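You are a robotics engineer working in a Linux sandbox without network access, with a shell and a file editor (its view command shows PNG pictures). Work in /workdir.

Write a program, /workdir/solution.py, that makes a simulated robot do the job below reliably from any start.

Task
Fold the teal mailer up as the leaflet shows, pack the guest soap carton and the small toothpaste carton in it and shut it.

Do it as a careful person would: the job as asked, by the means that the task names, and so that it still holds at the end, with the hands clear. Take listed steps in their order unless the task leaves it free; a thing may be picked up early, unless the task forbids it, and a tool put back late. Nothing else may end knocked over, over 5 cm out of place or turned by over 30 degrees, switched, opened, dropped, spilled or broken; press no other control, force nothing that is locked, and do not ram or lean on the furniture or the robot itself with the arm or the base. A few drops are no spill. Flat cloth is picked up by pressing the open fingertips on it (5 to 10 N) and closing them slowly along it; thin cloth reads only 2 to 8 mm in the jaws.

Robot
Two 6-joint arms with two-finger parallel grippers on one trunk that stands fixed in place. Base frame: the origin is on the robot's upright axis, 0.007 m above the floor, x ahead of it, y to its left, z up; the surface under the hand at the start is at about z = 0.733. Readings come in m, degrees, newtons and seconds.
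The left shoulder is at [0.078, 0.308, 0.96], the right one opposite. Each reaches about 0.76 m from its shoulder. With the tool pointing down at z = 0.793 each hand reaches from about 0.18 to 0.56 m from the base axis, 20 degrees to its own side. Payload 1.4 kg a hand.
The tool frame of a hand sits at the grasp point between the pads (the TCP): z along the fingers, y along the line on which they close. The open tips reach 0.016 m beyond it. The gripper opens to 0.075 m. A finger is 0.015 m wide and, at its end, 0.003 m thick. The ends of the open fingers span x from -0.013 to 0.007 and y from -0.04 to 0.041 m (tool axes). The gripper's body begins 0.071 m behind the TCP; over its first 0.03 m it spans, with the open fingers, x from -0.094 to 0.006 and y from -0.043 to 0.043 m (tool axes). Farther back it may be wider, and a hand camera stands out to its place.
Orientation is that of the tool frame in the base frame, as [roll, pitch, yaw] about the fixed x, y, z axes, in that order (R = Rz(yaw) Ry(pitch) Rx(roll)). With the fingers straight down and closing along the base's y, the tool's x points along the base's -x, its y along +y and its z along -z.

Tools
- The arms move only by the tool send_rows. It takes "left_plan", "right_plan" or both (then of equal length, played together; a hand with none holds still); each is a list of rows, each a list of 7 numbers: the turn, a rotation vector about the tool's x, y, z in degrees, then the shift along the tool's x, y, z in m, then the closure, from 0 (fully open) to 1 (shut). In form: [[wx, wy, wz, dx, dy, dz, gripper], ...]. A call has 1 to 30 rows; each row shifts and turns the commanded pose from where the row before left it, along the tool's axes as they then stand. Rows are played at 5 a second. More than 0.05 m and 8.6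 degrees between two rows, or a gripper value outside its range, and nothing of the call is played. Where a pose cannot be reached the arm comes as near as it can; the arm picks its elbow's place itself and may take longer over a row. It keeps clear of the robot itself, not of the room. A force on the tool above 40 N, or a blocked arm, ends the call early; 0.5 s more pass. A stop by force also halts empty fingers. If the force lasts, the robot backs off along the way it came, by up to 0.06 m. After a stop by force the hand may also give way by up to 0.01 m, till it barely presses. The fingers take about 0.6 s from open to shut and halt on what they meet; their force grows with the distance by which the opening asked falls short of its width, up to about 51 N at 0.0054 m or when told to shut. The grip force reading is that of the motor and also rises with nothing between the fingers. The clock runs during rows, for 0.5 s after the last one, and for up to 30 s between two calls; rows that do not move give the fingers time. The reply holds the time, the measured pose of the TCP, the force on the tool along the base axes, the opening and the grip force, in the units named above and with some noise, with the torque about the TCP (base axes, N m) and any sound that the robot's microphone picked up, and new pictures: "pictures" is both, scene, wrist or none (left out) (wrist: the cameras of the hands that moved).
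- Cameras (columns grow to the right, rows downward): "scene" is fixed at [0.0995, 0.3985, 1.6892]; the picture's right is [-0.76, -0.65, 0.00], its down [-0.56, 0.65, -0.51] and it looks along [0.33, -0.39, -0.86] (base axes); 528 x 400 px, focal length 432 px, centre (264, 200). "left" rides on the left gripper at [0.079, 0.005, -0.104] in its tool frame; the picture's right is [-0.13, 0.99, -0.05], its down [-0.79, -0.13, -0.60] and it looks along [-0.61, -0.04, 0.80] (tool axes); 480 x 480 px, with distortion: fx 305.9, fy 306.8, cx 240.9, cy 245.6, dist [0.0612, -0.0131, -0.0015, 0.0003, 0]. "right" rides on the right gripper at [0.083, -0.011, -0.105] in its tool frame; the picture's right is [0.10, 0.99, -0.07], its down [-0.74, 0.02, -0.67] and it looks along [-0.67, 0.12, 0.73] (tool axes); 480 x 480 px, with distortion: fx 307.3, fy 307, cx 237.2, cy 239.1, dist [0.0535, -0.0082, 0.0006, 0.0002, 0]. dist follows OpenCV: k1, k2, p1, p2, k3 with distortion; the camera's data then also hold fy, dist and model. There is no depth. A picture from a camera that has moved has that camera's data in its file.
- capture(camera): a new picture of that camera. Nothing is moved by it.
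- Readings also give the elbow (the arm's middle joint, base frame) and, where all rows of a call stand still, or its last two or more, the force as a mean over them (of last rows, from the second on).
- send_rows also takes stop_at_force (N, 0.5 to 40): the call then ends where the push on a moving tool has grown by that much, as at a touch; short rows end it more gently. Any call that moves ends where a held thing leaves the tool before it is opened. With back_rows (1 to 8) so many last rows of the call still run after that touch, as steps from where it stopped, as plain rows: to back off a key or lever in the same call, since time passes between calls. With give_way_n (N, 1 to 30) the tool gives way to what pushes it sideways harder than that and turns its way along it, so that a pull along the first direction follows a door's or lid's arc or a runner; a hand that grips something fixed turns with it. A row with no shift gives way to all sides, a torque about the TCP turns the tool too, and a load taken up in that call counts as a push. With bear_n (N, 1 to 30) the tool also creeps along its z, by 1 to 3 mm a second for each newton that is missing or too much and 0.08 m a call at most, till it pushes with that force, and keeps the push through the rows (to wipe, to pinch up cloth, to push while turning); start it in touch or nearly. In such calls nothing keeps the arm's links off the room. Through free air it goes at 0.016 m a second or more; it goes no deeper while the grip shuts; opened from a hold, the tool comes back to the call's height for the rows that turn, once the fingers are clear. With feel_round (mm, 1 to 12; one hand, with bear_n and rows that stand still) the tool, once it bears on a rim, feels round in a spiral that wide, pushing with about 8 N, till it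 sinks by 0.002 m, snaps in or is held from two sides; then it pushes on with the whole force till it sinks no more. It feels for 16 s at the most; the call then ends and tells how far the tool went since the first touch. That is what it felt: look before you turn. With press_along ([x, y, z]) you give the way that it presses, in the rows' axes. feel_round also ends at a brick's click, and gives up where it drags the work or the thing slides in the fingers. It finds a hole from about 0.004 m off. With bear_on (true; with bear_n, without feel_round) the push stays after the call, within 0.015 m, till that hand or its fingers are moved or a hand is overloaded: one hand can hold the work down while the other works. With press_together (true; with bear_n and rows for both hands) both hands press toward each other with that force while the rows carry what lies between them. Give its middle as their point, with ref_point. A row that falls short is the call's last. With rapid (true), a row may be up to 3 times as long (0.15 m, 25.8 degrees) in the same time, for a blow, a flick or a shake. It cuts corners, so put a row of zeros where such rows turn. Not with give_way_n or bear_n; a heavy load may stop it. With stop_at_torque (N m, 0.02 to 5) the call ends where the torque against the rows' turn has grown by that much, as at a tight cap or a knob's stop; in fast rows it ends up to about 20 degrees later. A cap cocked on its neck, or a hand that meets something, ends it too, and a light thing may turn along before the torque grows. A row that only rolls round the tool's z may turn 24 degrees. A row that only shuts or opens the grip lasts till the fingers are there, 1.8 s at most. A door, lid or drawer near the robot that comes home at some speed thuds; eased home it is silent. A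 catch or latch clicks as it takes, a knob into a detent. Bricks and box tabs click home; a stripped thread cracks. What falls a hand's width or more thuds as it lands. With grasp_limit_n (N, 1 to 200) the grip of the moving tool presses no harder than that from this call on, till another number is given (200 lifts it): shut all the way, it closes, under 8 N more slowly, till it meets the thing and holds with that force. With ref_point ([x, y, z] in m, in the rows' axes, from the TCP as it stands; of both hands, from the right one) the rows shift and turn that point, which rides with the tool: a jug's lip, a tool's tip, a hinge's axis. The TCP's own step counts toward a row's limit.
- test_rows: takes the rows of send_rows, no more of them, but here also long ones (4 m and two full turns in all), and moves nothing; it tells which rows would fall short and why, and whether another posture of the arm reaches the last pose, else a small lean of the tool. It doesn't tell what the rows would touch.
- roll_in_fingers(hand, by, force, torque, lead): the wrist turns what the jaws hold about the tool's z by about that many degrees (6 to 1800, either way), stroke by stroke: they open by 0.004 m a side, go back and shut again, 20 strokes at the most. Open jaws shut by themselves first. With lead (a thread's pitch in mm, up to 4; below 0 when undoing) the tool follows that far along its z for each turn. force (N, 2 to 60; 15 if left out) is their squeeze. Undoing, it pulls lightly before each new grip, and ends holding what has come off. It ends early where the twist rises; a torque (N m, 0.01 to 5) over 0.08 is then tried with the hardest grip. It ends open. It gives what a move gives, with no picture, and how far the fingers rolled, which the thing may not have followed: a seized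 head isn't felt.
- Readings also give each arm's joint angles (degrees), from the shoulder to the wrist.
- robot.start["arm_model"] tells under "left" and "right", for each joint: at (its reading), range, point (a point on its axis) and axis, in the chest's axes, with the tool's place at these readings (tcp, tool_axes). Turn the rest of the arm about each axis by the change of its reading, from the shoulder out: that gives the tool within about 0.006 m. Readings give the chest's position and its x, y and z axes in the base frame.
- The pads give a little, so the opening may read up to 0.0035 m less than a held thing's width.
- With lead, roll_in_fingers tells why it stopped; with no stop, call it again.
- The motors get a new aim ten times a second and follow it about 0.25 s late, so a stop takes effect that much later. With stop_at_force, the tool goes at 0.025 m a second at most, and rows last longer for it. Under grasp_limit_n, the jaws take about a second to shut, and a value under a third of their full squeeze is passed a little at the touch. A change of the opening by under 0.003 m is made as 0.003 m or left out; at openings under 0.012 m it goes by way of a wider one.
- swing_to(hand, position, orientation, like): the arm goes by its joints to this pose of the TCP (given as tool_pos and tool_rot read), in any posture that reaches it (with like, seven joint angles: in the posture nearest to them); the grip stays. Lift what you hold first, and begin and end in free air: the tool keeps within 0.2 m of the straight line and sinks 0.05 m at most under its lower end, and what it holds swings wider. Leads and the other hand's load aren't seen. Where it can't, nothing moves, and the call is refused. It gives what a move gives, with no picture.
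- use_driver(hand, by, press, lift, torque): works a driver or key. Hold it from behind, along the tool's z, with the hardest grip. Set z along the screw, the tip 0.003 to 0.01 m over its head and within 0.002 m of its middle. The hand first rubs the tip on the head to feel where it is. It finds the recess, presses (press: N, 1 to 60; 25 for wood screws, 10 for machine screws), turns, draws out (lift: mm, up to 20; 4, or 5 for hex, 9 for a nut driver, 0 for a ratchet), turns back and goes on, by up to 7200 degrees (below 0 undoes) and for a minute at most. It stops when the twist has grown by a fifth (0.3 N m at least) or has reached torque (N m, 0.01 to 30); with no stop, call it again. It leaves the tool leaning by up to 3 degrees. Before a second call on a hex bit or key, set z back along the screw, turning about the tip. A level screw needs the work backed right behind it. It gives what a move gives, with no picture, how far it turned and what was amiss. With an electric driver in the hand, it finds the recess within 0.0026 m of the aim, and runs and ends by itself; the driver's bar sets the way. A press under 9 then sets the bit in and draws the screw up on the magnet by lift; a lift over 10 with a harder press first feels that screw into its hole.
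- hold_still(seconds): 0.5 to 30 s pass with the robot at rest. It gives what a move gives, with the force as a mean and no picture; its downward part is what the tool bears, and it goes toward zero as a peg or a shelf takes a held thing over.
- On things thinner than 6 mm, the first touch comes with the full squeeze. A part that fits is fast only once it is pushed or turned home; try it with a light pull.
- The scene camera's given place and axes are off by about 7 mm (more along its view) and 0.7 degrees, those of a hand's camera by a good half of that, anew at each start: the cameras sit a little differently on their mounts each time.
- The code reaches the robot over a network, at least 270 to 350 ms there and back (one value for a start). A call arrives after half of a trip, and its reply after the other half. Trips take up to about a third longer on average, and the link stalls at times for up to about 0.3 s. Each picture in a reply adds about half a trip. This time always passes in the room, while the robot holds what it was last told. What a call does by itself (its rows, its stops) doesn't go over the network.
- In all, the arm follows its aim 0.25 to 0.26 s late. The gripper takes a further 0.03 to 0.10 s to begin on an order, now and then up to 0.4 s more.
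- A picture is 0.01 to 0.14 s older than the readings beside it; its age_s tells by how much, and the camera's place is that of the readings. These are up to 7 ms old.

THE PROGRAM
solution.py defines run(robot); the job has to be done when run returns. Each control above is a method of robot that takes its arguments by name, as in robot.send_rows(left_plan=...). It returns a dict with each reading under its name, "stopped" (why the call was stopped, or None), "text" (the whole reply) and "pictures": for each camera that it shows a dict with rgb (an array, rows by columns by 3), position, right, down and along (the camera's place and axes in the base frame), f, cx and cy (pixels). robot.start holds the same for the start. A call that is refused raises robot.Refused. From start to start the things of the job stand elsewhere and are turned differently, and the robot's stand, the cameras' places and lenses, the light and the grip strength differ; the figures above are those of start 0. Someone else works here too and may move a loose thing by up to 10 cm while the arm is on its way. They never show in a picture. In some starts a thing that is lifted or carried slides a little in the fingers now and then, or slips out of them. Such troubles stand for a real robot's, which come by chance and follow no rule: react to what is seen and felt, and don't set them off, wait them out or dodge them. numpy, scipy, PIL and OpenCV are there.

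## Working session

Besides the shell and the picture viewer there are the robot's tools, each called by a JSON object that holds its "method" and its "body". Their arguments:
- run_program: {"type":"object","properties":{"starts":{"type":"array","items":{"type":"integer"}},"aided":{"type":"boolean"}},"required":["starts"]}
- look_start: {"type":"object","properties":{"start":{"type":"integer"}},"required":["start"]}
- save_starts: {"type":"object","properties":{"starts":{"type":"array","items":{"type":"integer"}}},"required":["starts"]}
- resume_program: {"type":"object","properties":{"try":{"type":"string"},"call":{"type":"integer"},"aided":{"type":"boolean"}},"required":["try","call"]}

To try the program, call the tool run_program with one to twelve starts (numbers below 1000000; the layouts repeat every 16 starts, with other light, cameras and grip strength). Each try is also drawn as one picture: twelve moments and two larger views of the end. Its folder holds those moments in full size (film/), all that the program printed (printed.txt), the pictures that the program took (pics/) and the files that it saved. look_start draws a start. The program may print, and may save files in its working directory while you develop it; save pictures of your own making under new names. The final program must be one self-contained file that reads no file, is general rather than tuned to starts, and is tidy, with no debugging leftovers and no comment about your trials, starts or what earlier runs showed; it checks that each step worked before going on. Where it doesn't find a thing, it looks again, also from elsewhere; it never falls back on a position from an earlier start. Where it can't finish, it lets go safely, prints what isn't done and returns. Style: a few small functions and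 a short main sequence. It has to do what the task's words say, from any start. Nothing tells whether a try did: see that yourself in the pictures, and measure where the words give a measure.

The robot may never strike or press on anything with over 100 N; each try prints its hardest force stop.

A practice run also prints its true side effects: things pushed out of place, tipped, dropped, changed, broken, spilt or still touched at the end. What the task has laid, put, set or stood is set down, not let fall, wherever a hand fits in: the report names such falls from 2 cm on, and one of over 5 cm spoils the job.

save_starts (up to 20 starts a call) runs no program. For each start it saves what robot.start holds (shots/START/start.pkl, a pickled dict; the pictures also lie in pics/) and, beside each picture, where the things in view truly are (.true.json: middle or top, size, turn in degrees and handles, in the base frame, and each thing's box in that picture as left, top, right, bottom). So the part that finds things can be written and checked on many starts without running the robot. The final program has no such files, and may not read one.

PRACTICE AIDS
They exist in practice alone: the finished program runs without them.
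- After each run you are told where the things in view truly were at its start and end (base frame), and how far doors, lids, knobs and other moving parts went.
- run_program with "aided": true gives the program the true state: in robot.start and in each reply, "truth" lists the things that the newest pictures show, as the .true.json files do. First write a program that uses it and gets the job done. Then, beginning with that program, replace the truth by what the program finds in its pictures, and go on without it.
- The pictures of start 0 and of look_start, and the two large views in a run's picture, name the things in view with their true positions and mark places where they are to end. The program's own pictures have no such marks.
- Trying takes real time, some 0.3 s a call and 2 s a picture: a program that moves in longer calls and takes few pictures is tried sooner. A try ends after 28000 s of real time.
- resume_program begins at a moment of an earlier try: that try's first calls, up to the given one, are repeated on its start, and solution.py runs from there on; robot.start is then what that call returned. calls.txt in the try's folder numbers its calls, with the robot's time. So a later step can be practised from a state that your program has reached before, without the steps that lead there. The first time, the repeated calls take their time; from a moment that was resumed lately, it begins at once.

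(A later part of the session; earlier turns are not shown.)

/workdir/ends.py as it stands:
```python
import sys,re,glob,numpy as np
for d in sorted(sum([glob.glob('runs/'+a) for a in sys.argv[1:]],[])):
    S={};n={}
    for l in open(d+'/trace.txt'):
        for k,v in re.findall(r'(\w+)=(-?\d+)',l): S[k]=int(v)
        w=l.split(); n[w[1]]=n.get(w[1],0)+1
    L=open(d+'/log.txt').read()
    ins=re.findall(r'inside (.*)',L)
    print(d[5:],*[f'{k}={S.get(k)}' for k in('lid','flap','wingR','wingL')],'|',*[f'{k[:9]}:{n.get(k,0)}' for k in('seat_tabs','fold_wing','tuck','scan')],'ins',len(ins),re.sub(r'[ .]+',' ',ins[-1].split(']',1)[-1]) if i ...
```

```bash
cd /workdir && cat src/c_5sides.py src/c_6lid.py
```

```text
    # ------------------------------------------------------------ the side walls

    def at_side(self, hand, gap, back=90, away=0, tip=0, force=0):
        """A hand astride its side's back ear, with the back wall at an angle and the mailer tipped to that side."""
        s = SIGN[hand]
        box = self.eyes.box @ about(PANELS['outer' + SIDE[hand]].hinge, turn([0, tip * s, 0]))
        ear = about(PANELS['back'].hinge, turn([back - 90, 0, 0])) @ pose([89.7 * s, 20, 24], blade(hand, 0, 33))
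        return Stop(box @ ear @ pose(-away * UP), -force * UP, gap)

    def hold_side(self, hand):
        """Take hold of the back ear, and set the back wall upright by it."""
        arms, eyes = self.arms, self.eyes
        arms.move({hand: [self.at_side(hand, 50, max(eyes.angle('back'), 80), 75)]}, speed=150, rest=2)
        eyes.loosen(3, 1.5, 3)
        self.see(*HANDS)
        back = eyes.angle('back')
        arms.move({hand: [self.at_side(hand, 50, back, 40), self.at_side(hand, 50, back), self.at_side(hand, 0, back)]},
                  speed=60, rest=5)
        upright = [self.at_side(hand, 0, back + t * (90 - back), force=10 * t) for t in (.25, .5, .75, 1)]
        arms.move({hand: upright}, speed=40)
        eyes.expect('back', 87, 4)
        eyes.expect('back ear' + SIDE[hand], 90, 0)

    def raise_side(self, hand):
        """While the other hand tips the mailer, get a finger under the side wall, and stand it up."""
        arms, s, holder = self.arms, SIGN[hand], OTHER[hand]

        def finger(x, z, speed=None):
            return self.at([x * s, -5, z], blade(hand, 50), gap=0, speed=speed)

        def hold(tip, force):
            return self.at_side(holder, 0, back, tip=tip, force=force)

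        arms.move({hand: [finger(200, 110), finger(255, 50)]}, speed=150, rest=2)
        self.eyes.loosen(3, 1.5, 2)
        self.see(hand)
        back = 90 + np.clip(87 - self.eyes.angle('back'), 0, 12 if hand == 'right' else 0)
        self.eyes.expect('back', 88, 2)
        arms.move({holder: [hold(0, 10), hold(0, 2), hold(7, 2)]}, rest=2)
        arms.move({hand: [finger(240, 2, 60), finger(212, 2, 50)]})
        arms.move({holder: [hold(0, 10)], hand: [finger(206, 22)]}, speed=30)
        self.fold(hand, 'outer' + SIDE[hand], [(0, [206 * s, -5, 20], blade(hand, 50)),
                                               (88, [208 * s, 2, 19], blade(hand, 45, 26))], .7)

    def at_roll(self, hand, x, z, lean, gap, force=1):
        """Jaws across the side wall, by the place of the inner finger."""
        s, rot = SIGN[hand], blade(hand, lean, 33)
        return self.at([x * s, 5, z] - rot[:, 1] * s * gap / 2, rot, -force * UP, gap)

    def seat_tabs(self, hand):
        """Squeeze the side wall flat; then, with the lightest grip, draw its inner layer down till both tabs click."""
        arms = self.arms
        for _ in range(5):
            arms.move({hand: [self.at_roll(hand, 88, 18, 0, 0)]}, rest=4)
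            for force in 3, 7, 11, 15, 19:
                arms.move({hand: [self.at_roll(hand, 88, 13, 0, 0, force)]}, rest=4, grasp_limit_n=2)
                if arms.clicks >= 2:
                    return
            ease_off = [self.at_roll(hand, 88, 16, 0, 0), self.at_roll(hand, 78, 20, 0, 18)]
            arms.move({hand: ease_off}, rest=3, grasp_limit_n=200)
        raise Trouble(f'the tabs of the {hand} wall do not go into their slots')

    def fold_side(self, hand):
        """Stand the side wall up and roll it over the ears with one finger, the other backing it."""
        self.hold_side(OTHER[hand])
        self.let_go(hand)
        self.arms.clicks = 0
        self.raise_side(hand)
        for spot in ROLL_OVER:
            self.arms.move({hand: [self.at_roll(hand, *spot)]}, speed=20)
        self.seat_tabs(hand)
        for name, angle in ('outer', 90), ('top', 81), ('inner', 99), ('front ear', 90), ('back ear', 90):
            self.eyes.expect(name + SIDE[hand], angle, 0)
        self.let_go(hand)
        self.eyes.loosen(4, 2, 1)
        self.eyes.look(hand)

    def fold_sides(self):
        for hand in 'right', 'left':
            self.fold_side(hand)
        self.let_go('right')
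        for wall in 'front', 'back':
            self.eyes.expect(wall, 89.5, 1)
        self.view()

    # ------------------------------------------------------------ the lid

    def at_lid(self, hand, out, ahead, gap):
        """A hand that points across at the upright lid, its jaws' middle so far ahead of it."""
        lid = self.eyes.panel('lid') @ pose([0, 170, 0], turn([-90, 0, 0]))
        return Stop(lid @ pose([out * SIGN[hand], -ahead, 0], fork(hand, 72)), gap=gap)

    def hold_lid(self, hand):
        self.arms.move({hand: [self.at_lid(hand, 165, 60, 60), self.at_lid(hand, 165, 0, 60)]}, speed=150, rest=2)
        self.arms.move({hand: [self.at_lid(hand, 66, 0, 60), self.at_lid(hand, 66, 0, 0)]}, rest=5)

    def at_flap(self, angle):
        """A frame on the flap's crease: like the box's, but for the flap's turn."""
        return self.eyes.panel('lid') @ pose(PANELS['flap'].hinge, turn([angle - 90, 0, 0]))

    def break_flap(self, hand):
        """Take the flap in the jaws and roll it over the crease's first stiffness."""
        def stop(angle, out, gap):
            return Stop(self.at_flap(angle) @ pose([out * SIGN[hand], 0, 26], fork(hand, 80)), gap=gap)

        beside = self.at([170 * SIGN[hand], -10, 190], fork(hand, 60), gap=50)
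        self.arms.move({hand: [beside, stop(0, 130, 50)]}, speed=150)
        self.arms.move({hand: [stop(0, 52, 50), stop(0, 52, 0)]}, rest=5)
        self.arms.move({hand: [stop(angle, 52, 0) for angle in (18, 36, 54, 72)]}, rest=5)
        self.arms.move({hand: [stop(58, 52, 0), stop(42, 52, 0), stop(42, 52, 30), stop(42, 105, 30)]})

    def fold_flap(self, hand):
        """Push the flap down with one finger, and squeeze it on the lid; it springs back to a right angle."""
        def stop(angle, radius, gap, force=0, out=10):
            flap, lid = self.at_flap(angle), self.at_flap(0)[:3, :3]
            middle = apply(flap, [out * SIGN[hand], 3, radius]) + lid[:, 1] * gap / 2
            return Stop(pose(middle, lid @ fork(hand, 50 - angle / 12)), -force * self.at_flap(angle - 15)[:3, 1], gap)

        self.arms.move({hand: [stop(25, 58, 62, out=95), stop(25, 46, 62)]})
        self.arms.move({hand: [stop(45, 41, 62, 1), stop(65, 41, 62, 3), stop(85, 41, 62, 3), stop(105, 41, 62, 3),
                               stop(122, 41, 54, 2), stop(133, 41, 42, 2)]}, speed=30, rest=8)
        self.arms.move({hand: [stop(100, 43, 62), stop(60, 50, 62), stop(45, 55, 62, out=150)]}, speed=60)
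        self.eyes.expect('flap', 76, 5)

    def fold_wing(self, hand):
        """Push the wing round with one finger, and squeeze it flat on the lid; it springs back to a right angle."""
        arms, eyes, holder, flat = self.arms, self.eyes, OTHER[hand], 1 - UP
        for nearer in 0, 4, 8:
            arms.move({hand: [self.at_lid(hand, 165, 0, 60)]}, rest=2)
            eyes.loosen(5, 2)
            eyes.look(hand, 'scene')
            arms.move({hand: [self.at_lid(hand, *spot, 0) for spot in ((160, -25), (122, -20), (122, 5))]}, speed=50)
            force, slack = 3 * eyes.panel('lid')[:3, 2], arms.lag(holder)
            for out, ahead, gap in ROUND_WING:
                shift = pose(5 * UP + (slack - arms.lag(holder)) * flat)
                goal = shift @ self.at_lid(hand, out, ahead - nearer - gap / 2, gap).pose
                arms.move({hand: [Stop(goal, force, gap)], holder: [Stop(arms.goal[holder], -.7 * force)]}, speed=50)
                force = np.clip(force + arms.lag(hand) * flat / 5, -6, 6)
            arms.move({hand: [self.at_lid(hand, 50, 2, 0)], holder: [Stop(arms.goal[holder])]}, rest=12)
            if 3.5 < arms.width(hand) < 11:
                eyes.expect('wing' + SIDE[hand], 173, 2)
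                return
            arms.move({hand: [self.at_lid(hand, 55, 2, 60)]})
            eyes.expect('wing' + SIDE[hand], 30, 15)
        raise Trouble(f'the {hand} wing does not fold')

    def break_lid(self):
        """Roll the lid forward with both hands, which hold the wings; then let the wings go."""
        for angle in 15, 30, 45, 58, 45, 31:
            self.eyes.expect('lid', angle, 5)
            self.arms.move({h: [self.at_lid(h, 50, 2, 0)] for h in HANDS}, rest=12 * (angle > 50))
        path = (51, 3, 14), (65, 4, 16), (70, 9, 40), (78, 12, 58), (120, 12, 60)
        self.arms.move({h: [self.at_lid(h, *spot) for spot in path] for h in HANDS}, speed=30)
        for side in '+-':
            self.eyes.expect('wing' + side, 102, 5)

    def tuck(self):
        """Lower the lid with one finger, while the other leads the flap in. Tells whether the lid is down."""
        arms, eyes = self.arms, self.eyes

        def stop(lid, flap, radius, force, away=0):
            eyes.expect('lid', lid, 4)
            front = apply(inverse(self.frame) @ self.at_flap(flap), [5, 2, radius])
            span = apply(inverse(self.frame) @ eyes.panel('lid'), [5, 182, -2]) - front
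            rot = fork('right', 46 - lid / 6, max(np.degrees(np.arctan(span[2] / span[1])), -8))
            gap = min(np.linalg.norm(span), FULL_OPEN)
            return self.at(front - rot[:, 1] * gap / 2 + away * UP, rot, force, gap)

        hold = self.press([-86, -25, 64], blade('left', 58, 20), 14)
        lid, flap = eyes.angle('lid'), eyes.angle('flap')
        beside = self.at([130, -10, 185], fork('right', 40), gap=72)
        arms.move({'left': hold, 'right': [beside, stop(lid, flap, 45, 0 * UP, 25)]})
        for key in (lid, flap, 45, [0, 0, -1]), *TUCK_IN:
            arms.move({'right': [stop(*key)]}, speed=30, rest=2)
        down = (inverse(self.frame) @ arms.where('right'))[2, 3] < 88
        if not down:
            arms.move({'right': [stop(lid, flap, 45, 0 * UP, 25)]}, speed=40)
        arms.move({'left': [hold[1], hold[0], self.at([-190, -60, 120], aim(35, 35), gap=60)]})
        if down:
            arms.move({'right': [stop(83, 30, 20, -4 * UP)]}, speed=30, rest=10)
            arms.move({'right': [stop(82, 5, 26, 0 * UP), stop(82, 5, 26, 0 * UP, 50)]}, speed=40)
        return down

    def press_lid(self):
        spot, rot = np.array([0, -35, 66]), blade('right', 30)
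        self.arms.move({'right': [self.at(spot + 60 * UP, rot, gap=0), *self.press(spot, rot, 10)]}, speed=60, rest=25)
        self.arms.move({'right': [self.at(spot, rot), self.at(spot + 45 * UP, rot)]}, speed=30)

    def is_flush(self):
        """Sight along the top of the mailer from both sides: it has to be level, with nothing standing out."""
        self.arms.move({h: [self.at([150 * s, -40, 115], fork(h, 40)),
                            self.at([115 * s, -40, 97], fork(h, 68), gap=FULL_OPEN)] for h, s in SIGN.items()}, rest=2)
        points = np.mgrid[:1, -40:40:25, 40:100:.5].T[:, :, 0]
        teal = [sample(view.teal, view.pixels(apply(self.frame, points))) > .5 for view in map(self.eyes.shoot, HANDS)]
        tops = (teal * points[..., 2]).max(1).mean(0)
        return tops.min() > 55 and np.ptp(tops) < 4.5

    def fold_lid(self):
        self.view()
        self.centre()
        self.hold_lid('left')
        self.break_flap('right')
        self.fold_flap('right')
        self.fold_wing('right')
        self.arms.move({'left': [self.at_lid('left', 66, 0, 40), self.at_lid('left', 160, 0, 40)]})
        self.fold_wing('left')
        self.break_lid()
        self.view()
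        self.require(45, 105, 'flap')
        self.require(75, 135, 'wing+', 'wing-')

    def shut_lid(self):
        for _ in range(4):
            if self.eyes.angle('lid') > 70 or self.tuck():
                self.press_lid()
                if self.is_flush():
                    self.stand_back(*HANDS)
                    return
            self.watch(*HANDS)
            self.eyes.gauge({'lid': (25, 40, 55, 70, 84), 'flap': (74, 74, 74, 110, 96)})
            self.see(*CAMERAS)
        raise Trouble('the lid does not stay shut')

    def give_up(self, hand):
        """Set down what a hand carries, let go and draw it back."""
        arms, T = self.arms, self.arms.goal[hand]
        if hand == self.laden:
            with suppress(Trouble):
                arms.move({hand: [Stop(pose((self.eyes.x[2] + 8 - T[2, 3]) * UP) @ T)]}, stop_at_force=10)
        T = arms.goal[hand]
        arms.move({hand: [Stop(T, gap=min(arms.width(hand) + 25, FULL_OPEN))]}, rest=3, grasp_limit_n=200)
        arms.move({hand: [Stop(pose(20 * UP) @ T @ pose(-70 * UP))]})
```

```bash
cd /workdir && python3 ends.py '100_start*'; cat src/[a-c]_*.py > solution.py && cp solution.py solution_100.py && rm -rf src_100 && cp -r src src_100 && python3 -m py_compile solution.py && wc solution.py && grep -n -i -E "truth|open\(|pickle|print\(" solution.py
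```

```text
100_start100 lid=92 flap=88 wingR=103 wingL=103 | seat_tabs:4 fold_wing:22 tuck:13 scan:6 ins 2  [-8 30 11 ] [ -0 -16 11 ] SEARCH:4
100_start101 lid=91 flap=88 wingR=103 wingL=103 | seat_tabs:4 fold_wing:22 tuck:13 scan:6 ins 2  [ 3 29 12 ] [ 3 -18 12 ] FAILED:1 SEARCH:6
100_start225 lid=91 flap=88 wingR=103 wingL=103 | seat_tabs:4 fold_wing:22 tuck:13 scan:12 ins 2  [ 5 24 12 ] [ 4 -21 13 ] FAILED:1 NOT HELD:1 SEARCH:2
100_start287 lid=91 flap=88 wingR=103 wingL=103 | seat_tabs:4 fold_wing:22 tuck:13 scan:6 ins 2  [ 3 30 10 ] [ -2 -18 11 ] SEARCH:5
100_start96 lid=91 flap=88 wingR=104 wingL=103 | seat_tabs:4 fold_wing:22 tuck:13 scan:6 ins 2  [ 4 29 10 ] [ 2 -18 11 ] SEARCH:5
100_start97 lid=91 flap=88 wingR=104 wingL=103 | seat_tabs:4 fold_wing:22 tuck:13 scan:6 ins 2  [-1 29 12 ] [ -1 -20 13 ] SEARCH:2
100_start98 lid=91 flap=88 wingR=103 wingL=103 | seat_tabs:4 fold_wing:22 tuck:13 scan:6 ins 2  [-3 22 11 ] [ 5 -20 12 ] SEARCH:6
100_start99 lid=91 flap=88 wingR=103 wingL=103 | seat_tabs:4 fold_wing:22 tuck:13 scan:6 ins 2  [ 2 29 11 ] [ -4 -20 11 ] NOT HELD:1 SEARCH:3
 1518  9595 77314 solution.py
1513:            print(f'Stopped, as {trouble}. Not done:', '; '.join(name for name, _ in STEPS[done:]))
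1518:    print('The mailer is folded, packed and shut.')
```

{"method": "run_program", "body": {"starts": [2006,2007,2008,2009,2010,2011,2012,2013,2014,2015,2016,2017], "aided": false}}

```text
start 2006: the program ran to its end; ended at 986 s after 449 calls; force stops 0; side effects: none; picture: runs/101_start2006/film.png
truly, at the start (base frame, m): teal mailer middle [0.465, -0.096, 0.745], turned -54.0 degrees; guest soap carton middle [0.391, 0.38, 0.753], turned -115.0 degrees; teal mailer inside top [0.468, -0.094, 0.747], turned -54.0 degrees; small toothpaste carton middle [0.417, -0.317, 0.754], turned 51.0 degrees; teal mailer left inner wall middle [0.352, 0.062, 0.745], turned to 0.0 degrees (shut 90.0, open 0.0); teal mailer left wall top middle [0.372, 0.034, 0.745], turned to 0.0 degrees (shut 90.0, open 0.0); teal mailer left outer wall middle [0.392, 0.005, 0.745], turned to -0.0 degrees (shut 90.0, open 0.0); teal mailer left front ear middle [0.328, -0.053, 0.745], turned to -0.0 degrees (shut 90.0, open 0.0); teal mailer left back ear middle [0.468, 0.048, 0.745], turned to 0.0 degrees (shut 90.0, open 0.0); teal mailer left lid wing middle [0.546, 0.091, 0.745], turned to 0.0 degrees (shut 90.0, open 0.0); teal mailer front wall middle [0.394, -0.147, 0.745], turned to 0.0 degrees (shut 90.0, open 0.0); teal mailer back wall middle [0.537, -0.045, 0.745], turned to -0.0 degrees (shut 90.0, open 0.0); teal mailer lid middle [0.607, 0.006, 0.745], turned to -0.0 degrees (shut 90.0, open 0.0); teal mailer right front ear middle [0.462, -0.24, 0.745], turned to -0.0 degrees (shut 90.0, open 0.0); teal mailer tuck flap middle [0.674, 0.054, 0.745], turned to -0.0 degrees (shut 90.0, open 0.0); teal mailer right outer wall middle [0.538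, -0.198, 0.745], turned to -0.0 degrees (shut 90.0, open 0.0)
truly, at the end (base frame, m): teal mailer middle [0.424, 0.006, 0.745], turned -91.0 degrees; teal mailer left wall top middle [0.425, 0.096, 0.809], turned to 85.0 degrees (shut 90.0, open 0.0); teal mailer right wall top middle [0.423, -0.085, 0.809], turned to 82.3 degrees (shut 90.0, open 0.0); teal mailer left outer wall middle [0.426, 0.099, 0.777], turned to 89.6 degrees (shut 90.0, open 0.0); teal mailer right outer wall middle [0.423, -0.088, 0.777], turned to 89.6 degrees (shut 90.0, open 0.0); teal mailer right inner wall middle [0.423, -0.081, 0.778], turned to 97.0 degrees (shut 90.0, open 0.0); teal mailer lid middle [0.425, 0.006, 0.806], turned to 91.3 degrees (shut 90.0, open 0.0); teal mailer front wall middle [0.367, 0.007, 0.777], turned to 89.3 degrees (shut 90.0, open 0.0)
truly, parts that move: teal mailer left inner wall turns from 90 (shut) to 0 (open) degrees: 0 at the start, 0 to 111 on the way, 94.4 at the end; teal mailer left wall top turns from 90 (shut) to 0 (open) degrees: 0 at the start, 0 to 99.3 on the way, 85 at the end; teal mailer left outer wall turns from 90 (shut) to 0 (open) degrees: -0 at the start, -0 to 90.4 on the way, 89.6 at the end; teal mailer left front ear turns from 90 (shut) to 0 (open) degrees: -0 at the start, -27.8 to 163.9 on the way, 89.5 at the end; teal mailer left back ear turns from 90 (shut) to 0 (open) degrees: 0 at the start, -13.7 to 154.1 on the way, 89.5 at the end; teal mailer left lid wing turns from 90 (shut) to 0 (open) degrees: 0 at the start, -1.4 to 172 on the way, 103.2 at the end; teal mailer front wall turns from 90 (shut) to 0 (open) degrees: 0 at the start, 0 to 148.3 on the way, 89.3 at the end; teal mailer back wall turns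 from 90 (shut) to 0 (open) degrees: -0 at the start, -0 to 142.6 on the way, 91.1 at the end
The mailer is folded, packed and shut.

start 2007: the program ran to its end; ended at 949 s after 438 calls; force stops 0; side effects: none; picture: runs/101_start2007/film.png
truly, at the start (base frame, m): teal mailer middle [0.364, -0.065, 0.745], turned -102.0 degrees; guest soap carton middle [0.38, 0.273, 0.752], turned -175.0 degrees; teal mailer inside top [0.367, -0.066, 0.746], turned -102.0 degrees; small toothpaste carton middle [0.27, -0.404, 0.753], turned -104.0 degrees; teal mailer right outer wall middle [0.339, -0.188, 0.745], turned to -0.0 degrees (shut 90.0, open 0.0); teal mailer right wall top middle [0.332, -0.222, 0.745], turned to 0.0 degrees (shut 90.0, open 0.0); teal mailer right back ear middle [0.426, -0.195, 0.745], turned to 0.0 degrees (shut 90.0, open 0.0); teal mailer right inner wall middle [0.325, -0.255, 0.745], turned to 0.0 degrees (shut 90.0, open 0.0); teal mailer left front ear middle [0.302, 0.065, 0.745], turned to -0.0 degrees (shut 90.0, open 0.0); teal mailer right front ear middle [0.256, -0.161, 0.745], turned to -0.0 degrees (shut 90.0, open 0.0); teal mailer right lid wing middle [0.514, -0.203, 0.745], turned to 0.0 degrees (shut 90.0, open 0.0); teal mailer back wall middle [0.45, -0.083, 0.745], turned to -0.0 degrees (shut 90.0, open 0.0); teal mailer front wall middle [0.278, -0.048, 0.745], turned to 0.0 degrees (shut 90.0, open 0.0); teal mailer left outer wall middle [0.389, 0.057, 0.745], turned to -0.0 degrees (shut 90.0, open 0.0); teal mailer left wall top middle [0.395, 0.091, 0.745], turned to 0.0 degrees (shut 90.0, open 0.0); teal mailer left inner wall middle [0.402, 0.125, 0.745], turned to 0.0 degrees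 (shut 90.0, open 0.0)
truly, at the end (base frame, m): teal mailer middle [0.424, 0.0, 0.745], turned -88.0 degrees; teal mailer left wall top middle [0.42, 0.091, 0.808], turned to 87.1 degrees (shut 90.0, open 0.0); teal mailer right wall top middle [0.428, -0.09, 0.808], turned to 82.6 degrees (shut 90.0, open 0.0); teal mailer left outer wall middle [0.42, 0.094, 0.777], turned to 89.6 degrees (shut 90.0, open 0.0); teal mailer right outer wall middle [0.428, -0.093, 0.777], turned to 89.6 degrees (shut 90.0, open 0.0); teal mailer right inner wall middle [0.428, -0.086, 0.778], turned to 96.7 degrees (shut 90.0, open 0.0); teal mailer lid middle [0.424, 0.0, 0.806], turned to 91.3 degrees (shut 90.0, open 0.0); teal mailer front wall middle [0.367, -0.002, 0.776], turned to 89.3 degrees (shut 90.0, open 0.0)
truly, parts that move: teal mailer right outer wall turns from 90 (shut) to 0 (open) degrees: -0 at the start, -0 to 90.4 on the way, 89.6 at the end; teal mailer right wall top turns from 90 (shut) to 0 (open) degrees: 0 at the start, 0 to 98.5 on the way, 82.6 at the end; teal mailer right back ear turns from 90 (shut) to 0 (open) degrees: 0 at the start, -18.6 to 151.8 on the way, 89.5 at the end; teal mailer right inner wall turns from 90 (shut) to 0 (open) degrees: 0 at the start, 0 to 109.4 on the way, 96.7 at the end; teal mailer left front ear turns from 90 (shut) to 0 (open) degrees: -0 at the start, -24.1 to 164 on the way, 89.5 at the end; teal mailer right front ear turns from 90 (shut) to 0 (open) degrees: -0 at the start, -24.1 to 164.4 on the way, 89.5 at the end; teal mailer right lid wing turns from 90 (shut) to 0 (open) degrees: 0 at the start, -0.7 to 172 on the way, 103.2 at the end; teal mailer back wall turns from 90 (shut) to 0 (open)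 degrees: -0 at the start, -0 to 144.5 on the way, 91.1 at the end
The mailer is folded, packed and shut.

start 2008: the program ran to its end; ended at 1004 s after 447 calls; force stops 0; side effects: none; picture: runs/101_start2008/film.png
truly, at the start (base frame, m): teal mailer middle [0.43, 0.011, 0.748], turned -99.0 degrees; guest soap carton middle [0.453, 0.277, 0.756], turned 74.0 degrees; teal mailer inside top [0.434, 0.01, 0.75], turned -99.0 degrees; small toothpaste carton middle [0.395, -0.333, 0.756], turned -123.0 degrees; teal mailer right front ear middle [0.326, -0.089, 0.748], turned to -0.0 degrees (shut 90.0, open 0.0); teal mailer right wall top middle [0.404, -0.147, 0.748], turned to 0.0 degrees (shut 90.0, open 0.0); teal mailer right inner wall middle [0.399, -0.181, 0.748], turned to 0.0 degrees (shut 90.0, open 0.0); teal mailer right outer wall middle [0.41, -0.113, 0.748], turned to -0.0 degrees (shut 90.0, open 0.0); teal mailer front wall middle [0.343, 0.024, 0.748], turned to 0.0 degrees (shut 90.0, open 0.0); teal mailer left front ear middle [0.362, 0.138, 0.748], turned to -0.0 degrees (shut 90.0, open 0.0); teal mailer right back ear middle [0.497, -0.117, 0.748], turned to 0.0 degrees (shut 90.0, open 0.0); teal mailer left outer wall middle [0.449, 0.134, 0.748], turned to -0.0 degrees (shut 90.0, open 0.0); teal mailer back wall middle [0.517, -0.003, 0.748], turned to -0.0 degrees (shut 90.0, open 0.0); teal mailer left wall top middle [0.455, 0.168, 0.748], turned to 0.0 degrees (shut 90.0, open 0.0); teal mailer left inner wall middle [0.46, 0.202, 0.748], turned to 0.0 degrees (shut 90.0, open 0.0); teal mailer right lid wing middle [0.586, -0.121, 0.748], turned to 0.0 degrees (shut 90.0, open 0.0)
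truly, at the end (base frame, m): teal mailer middle [0.412, -0.001, 0.748], turned -92.0 degrees; teal mailer right wall top middle [0.408, -0.092, 0.812], turned to 83.6 degrees (shut 90.0, open 0.0); teal mailer right outer wall middle [0.408, -0.095, 0.78], turned to 89.6 degrees (shut 90.0, open 0.0); teal mailer left wall top middle [0.415, 0.089, 0.812], turned to 84.0 degrees (shut 90.0, open 0.0); teal mailer right inner wall middle [0.408, -0.088, 0.781], turned to 95.7 degrees (shut 90.0, open 0.0); teal mailer left outer wall middle [0.416, 0.092, 0.78], turned to 89.6 degrees (shut 90.0, open 0.0); teal mailer lid middle [0.412, -0.001, 0.809], turned to 91.3 degrees (shut 90.0, open 0.0)
truly, parts that move: teal mailer right front ear turns from 90 (shut) to 0 (open) degrees: -0 at the start, -28.4 to 164.9 on the way, 89.5 at the end; teal mailer right wall top turns from 90 (shut) to 0 (open) degrees: 0 at the start, 0 to 99.4 on the way, 83.6 at the end; teal mailer right inner wall turns from 90 (shut) to 0 (open) degrees: 0 at the start, 0 to 107.8 on the way, 95.7 at the end; teal mailer right outer wall turns from 90 (shut) to 0 (open) degrees: -0 at the start, -0 to 90.4 on the way, 89.6 at the end; teal mailer front wall turns from 90 (shut) to 0 (open) degrees: 0 at the start, 0 to 148.6 on the way, 89.3 at the end; teal mailer left front ear turns from 90 (shut) to 0 (open) degrees: -0 at the start, -28.4 to 163.9 on the way, 89.5 at the end; teal mailer right back ear turns from 90 (shut) to 0 (open) degrees: 0 at the start, -13 to 150.9 on the way, 89.5 at the end; teal mailer left outer wall turns from 90 (shut) to 0 (open) degrees: -0 at the start, -0 to 90.4 on the way, 89.6 at the end
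The mailer is folded, packed and shut.

start 2009: the program ran to its end; ended at 1016 s after 466 calls; force stops 0; side effects: none; picture: runs/101_start2009/film.png
truly, at the start (base frame, m): teal mailer middle [0.424, -0.105, 0.736], turned -57.0 degrees; guest soap carton middle [0.49, 0.276, 0.745], turned -65.0 degrees; teal mailer inside top [0.428, -0.103, 0.738], turned -57.0 degrees; small toothpaste carton middle [0.415, -0.422, 0.746], turned -22.0 degrees; teal mailer front wall middle [0.351, -0.153, 0.736], turned to 0.0 degrees (shut 90.0, open 0.0); teal mailer right front ear middle [0.415, -0.248, 0.736], turned to -0.0 degrees (shut 90.0, open 0.0); teal mailer right outer wall middle [0.493, -0.21, 0.736], turned to -0.0 degrees (shut 90.0, open 0.0); teal mailer left front ear middle [0.289, -0.056, 0.736], turned to -0.0 degrees (shut 90.0, open 0.0); teal mailer right wall top middle [0.512, -0.239, 0.736], turned to 0.0 degrees (shut 90.0, open 0.0); teal mailer right inner wall middle [0.53, -0.267, 0.736], turned to 0.0 degrees (shut 90.0, open 0.0); teal mailer left outer wall middle [0.356, 0.0, 0.736], turned to -0.0 degrees (shut 90.0, open 0.0); teal mailer back wall middle [0.498, -0.057, 0.736], turned to -0.0 degrees (shut 90.0, open 0.0); teal mailer right back ear middle [0.56, -0.154, 0.736], turned to 0.0 degrees (shut 90.0, open 0.0); teal mailer left wall top middle [0.337, 0.029, 0.736], turned to 0.0 degrees (shut 90.0, open 0.0); teal mailer left inner wall middle [0.318, 0.058, 0.736], turned to 0.0 degrees (shut 90.0, open 0.0); teal mailer left back ear middle [0.434, 0.039, 0.736], turned to 0.0 degrees (shut 90.0, open 0.0)
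truly, at the end (base frame, m): teal mailer middle [0.423, 0.003, 0.736], turned -93.0 degrees; teal mailer right wall top middle [0.418, -0.087, 0.8], turned to 83.1 degrees (shut 90.0, open 0.0); teal mailer left wall top middle [0.428, 0.093, 0.8], turned to 84.8 degrees (shut 90.0, open 0.0); teal mailer right outer wall middle [0.418, -0.09, 0.768], turned to 89.6 degrees (shut 90.0, open 0.0); teal mailer left outer wall middle [0.428, 0.096, 0.768], turned to 89.6 degrees (shut 90.0, open 0.0); teal mailer left inner wall middle [0.427, 0.089, 0.769], turned to 94.5 degrees (shut 90.0, open 0.0); teal mailer right lid wing middle [0.42, -0.074, 0.775], turned to 103.2 degrees (shut 90.0, open 0.0); teal mailer front wall middle [0.366, 0.006, 0.768], turned to 89.2 degrees (shut 90.0, open 0.0); teal mailer lid middle [0.423, 0.003, 0.797], turned to 91.2 degrees (shut 90.0, open 0.0)
truly, parts that move: teal mailer front wall turns from 90 (shut) to 0 (open) degrees: 0 at the start, 0 to 146.3 on the way, 89.2 at the end; teal mailer right front ear turns from 90 (shut) to 0 (open) degrees: -0 at the start, -23 to 163.9 on the way, 89.5 at the end; teal mailer right outer wall turns from 90 (shut) to 0 (open) degrees: -0 at the start, -0 to 90.4 on the way, 89.6 at the end; teal mailer left front ear turns from 90 (shut) to 0 (open) degrees: -0 at the start, -23 to 161.5 on the way, 89.5 at the end; teal mailer right wall top turns from 90 (shut) to 0 (open) degrees: 0 at the start, 0 to 98.7 on the way, 83.1 at the end; teal mailer right inner wall turns from 90 (shut) to 0 (open) degrees: 0 at the start, 0 to 106 on the way, 96.2 at the end; teal mailer left outer wall turns from 90 (shut) to 0 (open) degrees: -0 at the start, -0 to 90.4 on the way, 89.6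 at the end; teal mailer back wall turns from 90 (shut) to 0 (open) degrees: -0 at the start, -0 to 143.4 on the way, 91.2 at the end
The mailer is folded, packed and shut.

start 2010: the program ran to its end; ended at 1084 s after 476 calls; force stops 0; side effects: none; picture: runs/101_start2010/film.png
truly, at the start (base frame, m): teal mailer middle [0.388, -0.058, 0.732], turned -64.0 degrees; guest soap carton middle [0.424, 0.211, 0.74], turned 70.0 degrees; teal mailer inside top [0.392, -0.057, 0.733], turned -64.0 degrees; small toothpaste carton middle [0.383, -0.399, 0.741], turned -125.0 degrees; teal mailer left front ear middle [0.26, 0.007, 0.732], turned to -0.0 degrees (shut 90.0, open 0.0); teal mailer left wall top middle [0.318, 0.085, 0.732], turned to 0.0 degrees (shut 90.0, open 0.0); teal mailer left outer wall middle [0.333, 0.054, 0.732], turned to -0.0 degrees (shut 90.0, open 0.0); teal mailer left inner wall middle [0.303, 0.116, 0.732], turned to 0.0 degrees (shut 90.0, open 0.0); teal mailer front wall middle [0.309, -0.097, 0.732], turned to 0.0 degrees (shut 90.0, open 0.0); teal mailer right front ear middle [0.361, -0.2, 0.732], turned to -0.0 degrees (shut 90.0, open 0.0); teal mailer left back ear middle [0.416, 0.083, 0.732], turned to 0.0 degrees (shut 90.0, open 0.0); teal mailer right outer wall middle [0.443, -0.171, 0.732], turned to -0.0 degrees (shut 90.0, open 0.0); teal mailer right wall top middle [0.458, -0.202, 0.732], turned to 0.0 degrees (shut 90.0, open 0.0); teal mailer back wall middle [0.467, -0.02, 0.732], turned to -0.0 degrees (shut 90.0, open 0.0); teal mailer right inner wall middle [0.473, -0.233, 0.732], turned to 0.0 degrees (shut 90.0, open 0.0); teal mailer left lid wing middle [0.499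, 0.113, 0.732], turned to 0.0 degrees (shut 90.0, open 0.0)
truly, at the end (base frame, m): teal mailer middle [0.404, 0.0, 0.732], turned -88.0 degrees; teal mailer left wall top middle [0.402, 0.09, 0.795], turned to 83.2 degrees (shut 90.0, open 0.0); teal mailer right wall top middle [0.407, -0.09, 0.795], turned to 84.0 degrees (shut 90.0, open 0.0); teal mailer left outer wall middle [0.402, 0.093, 0.763], turned to 89.6 degrees (shut 90.0, open 0.0); teal mailer right outer wall middle [0.407, -0.094, 0.763], turned to 89.6 degrees (shut 90.0, open 0.0); teal mailer right inner wall middle [0.407, -0.086, 0.764], turned to 95.3 degrees (shut 90.0, open 0.0); teal mailer lid middle [0.405, 0.0, 0.792], turned to 91.3 degrees (shut 90.0, open 0.0); teal mailer front wall middle [0.347, -0.002, 0.763], turned to 89.2 degrees (shut 90.0, open 0.0)
truly, parts that move: teal mailer left front ear turns from 90 (shut) to 0 (open) degrees: -0 at the start, -14.1 to 162.7 on the way, 89.5 at the end; teal mailer left wall top turns from 90 (shut) to 0 (open) degrees: 0 at the start, 0 to 98.8 on the way, 83.2 at the end; teal mailer left outer wall turns from 90 (shut) to 0 (open) degrees: -0 at the start, -0 to 90.4 on the way, 89.6 at the end; teal mailer left inner wall turns from 90 (shut) to 0 (open) degrees: 0 at the start, 0 to 106.3 on the way, 96.1 at the end; teal mailer front wall turns from 90 (shut) to 0 (open) degrees: 0 at the start, 0 to 143.1 on the way, 89.2 at the end; teal mailer right front ear turns from 90 (shut) to 0 (open) degrees: -0 at the start, -14.1 to 164.1 on the way, 89.5 at the end; teal mailer left back ear turns from 90 (shut) to 0 (open) degrees: 0 at the start, -16 to 152 on the way, 89.5 at the end; teal mailer right outer wall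 turns from 90 (shut) to 0 (open) degrees: -0 at the start, -0 to 90.4 on the way, 89.6 at the end
The mailer is folded, packed and shut.

start 2011: the program ran to its end; ended at 982 s after 465 calls; force stops 0; side effects: none; picture: runs/101_start2011/film.png
truly, at the start (base frame, m): teal mailer middle [0.284, -0.149, 0.748], turned -91.0 degrees; guest soap carton middle [0.355, 0.168, 0.756], turned -138.0 degrees; teal mailer inside top [0.288, -0.149, 0.75], turned -91.0 degrees; small toothpaste carton middle [0.239, -0.553, 0.756], turned 106.0 degrees; teal mailer left outer wall middle [0.287, -0.024, 0.748], turned to -0.0 degrees (shut 90.0, open 0.0); teal mailer left wall top middle [0.288, 0.011, 0.748], turned to 0.0 degrees (shut 90.0, open 0.0); teal mailer left front ear middle [0.2, -0.032, 0.748], turned to -0.0 degrees (shut 90.0, open 0.0); teal mailer left inner wall middle [0.288, 0.045, 0.748], turned to 0.0 degrees (shut 90.0, open 0.0); teal mailer left back ear middle [0.373, -0.036, 0.748], turned to 0.0 degrees (shut 90.0, open 0.0); teal mailer front wall middle [0.197, -0.147, 0.748], turned to 0.0 degrees (shut 90.0, open 0.0); teal mailer right inner wall middle [0.28, -0.343, 0.748], turned to 0.0 degrees (shut 90.0, open 0.0); teal mailer back wall middle [0.372, -0.151, 0.748], turned to -0.0 degrees (shut 90.0, open 0.0); teal mailer right wall top middle [0.281, -0.309, 0.748], turned to 0.0 degrees (shut 90.0, open 0.0); teal mailer left lid wing middle [0.461, -0.047, 0.748], turned to 0.0 degrees (shut 90.0, open 0.0); teal mailer right outer wall middle [0.282, -0.274, 0.748], turned to -0.0 degrees (shut 90.0, open 0.0); teal mailer right back ear middle [0.369, -0.266, 0.748], turned to 0.0 degrees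 (shut 90.0, open 0.0)
truly, at the end (base frame, m): teal mailer middle [0.405, -0.022, 0.748], turned -92.0 degrees; teal mailer right wall top middle [0.403, -0.112, 0.812], turned to 83.3 degrees (shut 90.0, open 0.0); teal mailer right outer wall middle [0.403, -0.115, 0.78], turned to 89.6 degrees (shut 90.0, open 0.0); teal mailer left wall top middle [0.408, 0.068, 0.811], turned to 88.1 degrees (shut 90.0, open 0.0); teal mailer right inner wall middle [0.403, -0.108, 0.781], turned to 96.0 degrees (shut 90.0, open 0.0); teal mailer right lid wing middle [0.405, -0.099, 0.786], turned to 103.2 degrees (shut 90.0, open 0.0); teal mailer left outer wall middle [0.408, 0.072, 0.78], turned to 89.6 degrees (shut 90.0, open 0.0); teal mailer left lid wing middle [0.409, 0.055, 0.786], turned to 103.1 degrees (shut 90.0, open 0.0); teal mailer lid middle [0.406, -0.022, 0.809], turned to 91.5 degrees (shut 90.0, open 0.0); teal mailer front wall middle [0.349, -0.02, 0.779], turned to 89.4 degrees (shut 90.0, open 0.0)
truly, parts that move: teal mailer left outer wall turns from 90 (shut) to 0 (open) degrees: -0 at the start, -0 to 90.4 on the way, 89.6 at the end; teal mailer left wall top turns from 90 (shut) to 0 (open) degrees: 0 at the start, 0 to 99.3 on the way, 88.1 at the end; teal mailer left front ear turns from 90 (shut) to 0 (open) degrees: -0 at the start, -26.3 to 164 on the way, 89.5 at the end; teal mailer left inner wall turns from 90 (shut) to 0 (open) degrees: 0 at the start, 0 to 106.8 on the way, 91.3 at the end; teal mailer left back ear turns from 90 (shut) to 0 (open) degrees: 0 at the start, -17.2 to 156.6 on the way, 89.5 at the end; teal mailer front wall turns from 90 (shut) to 0 (open) degrees: 0 at the start, -1 to 147.4 on the way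, 89.4 at the end; teal mailer right inner wall turns from 90 (shut) to 0 (open) degrees: 0 at the start, 0 to 106.9 on the way, 96 at the end; teal mailer back wall turns from 90 (shut) to 0 (open) degrees: -0 at the start, -0 to 144 on the way, 90.9 at the end
The mailer is folded, packed and shut.

start 2012: the program ran to its end; ended at 1004 s after 465 calls; force stops 0; side effects: none; picture: runs/101_start2012/film.png
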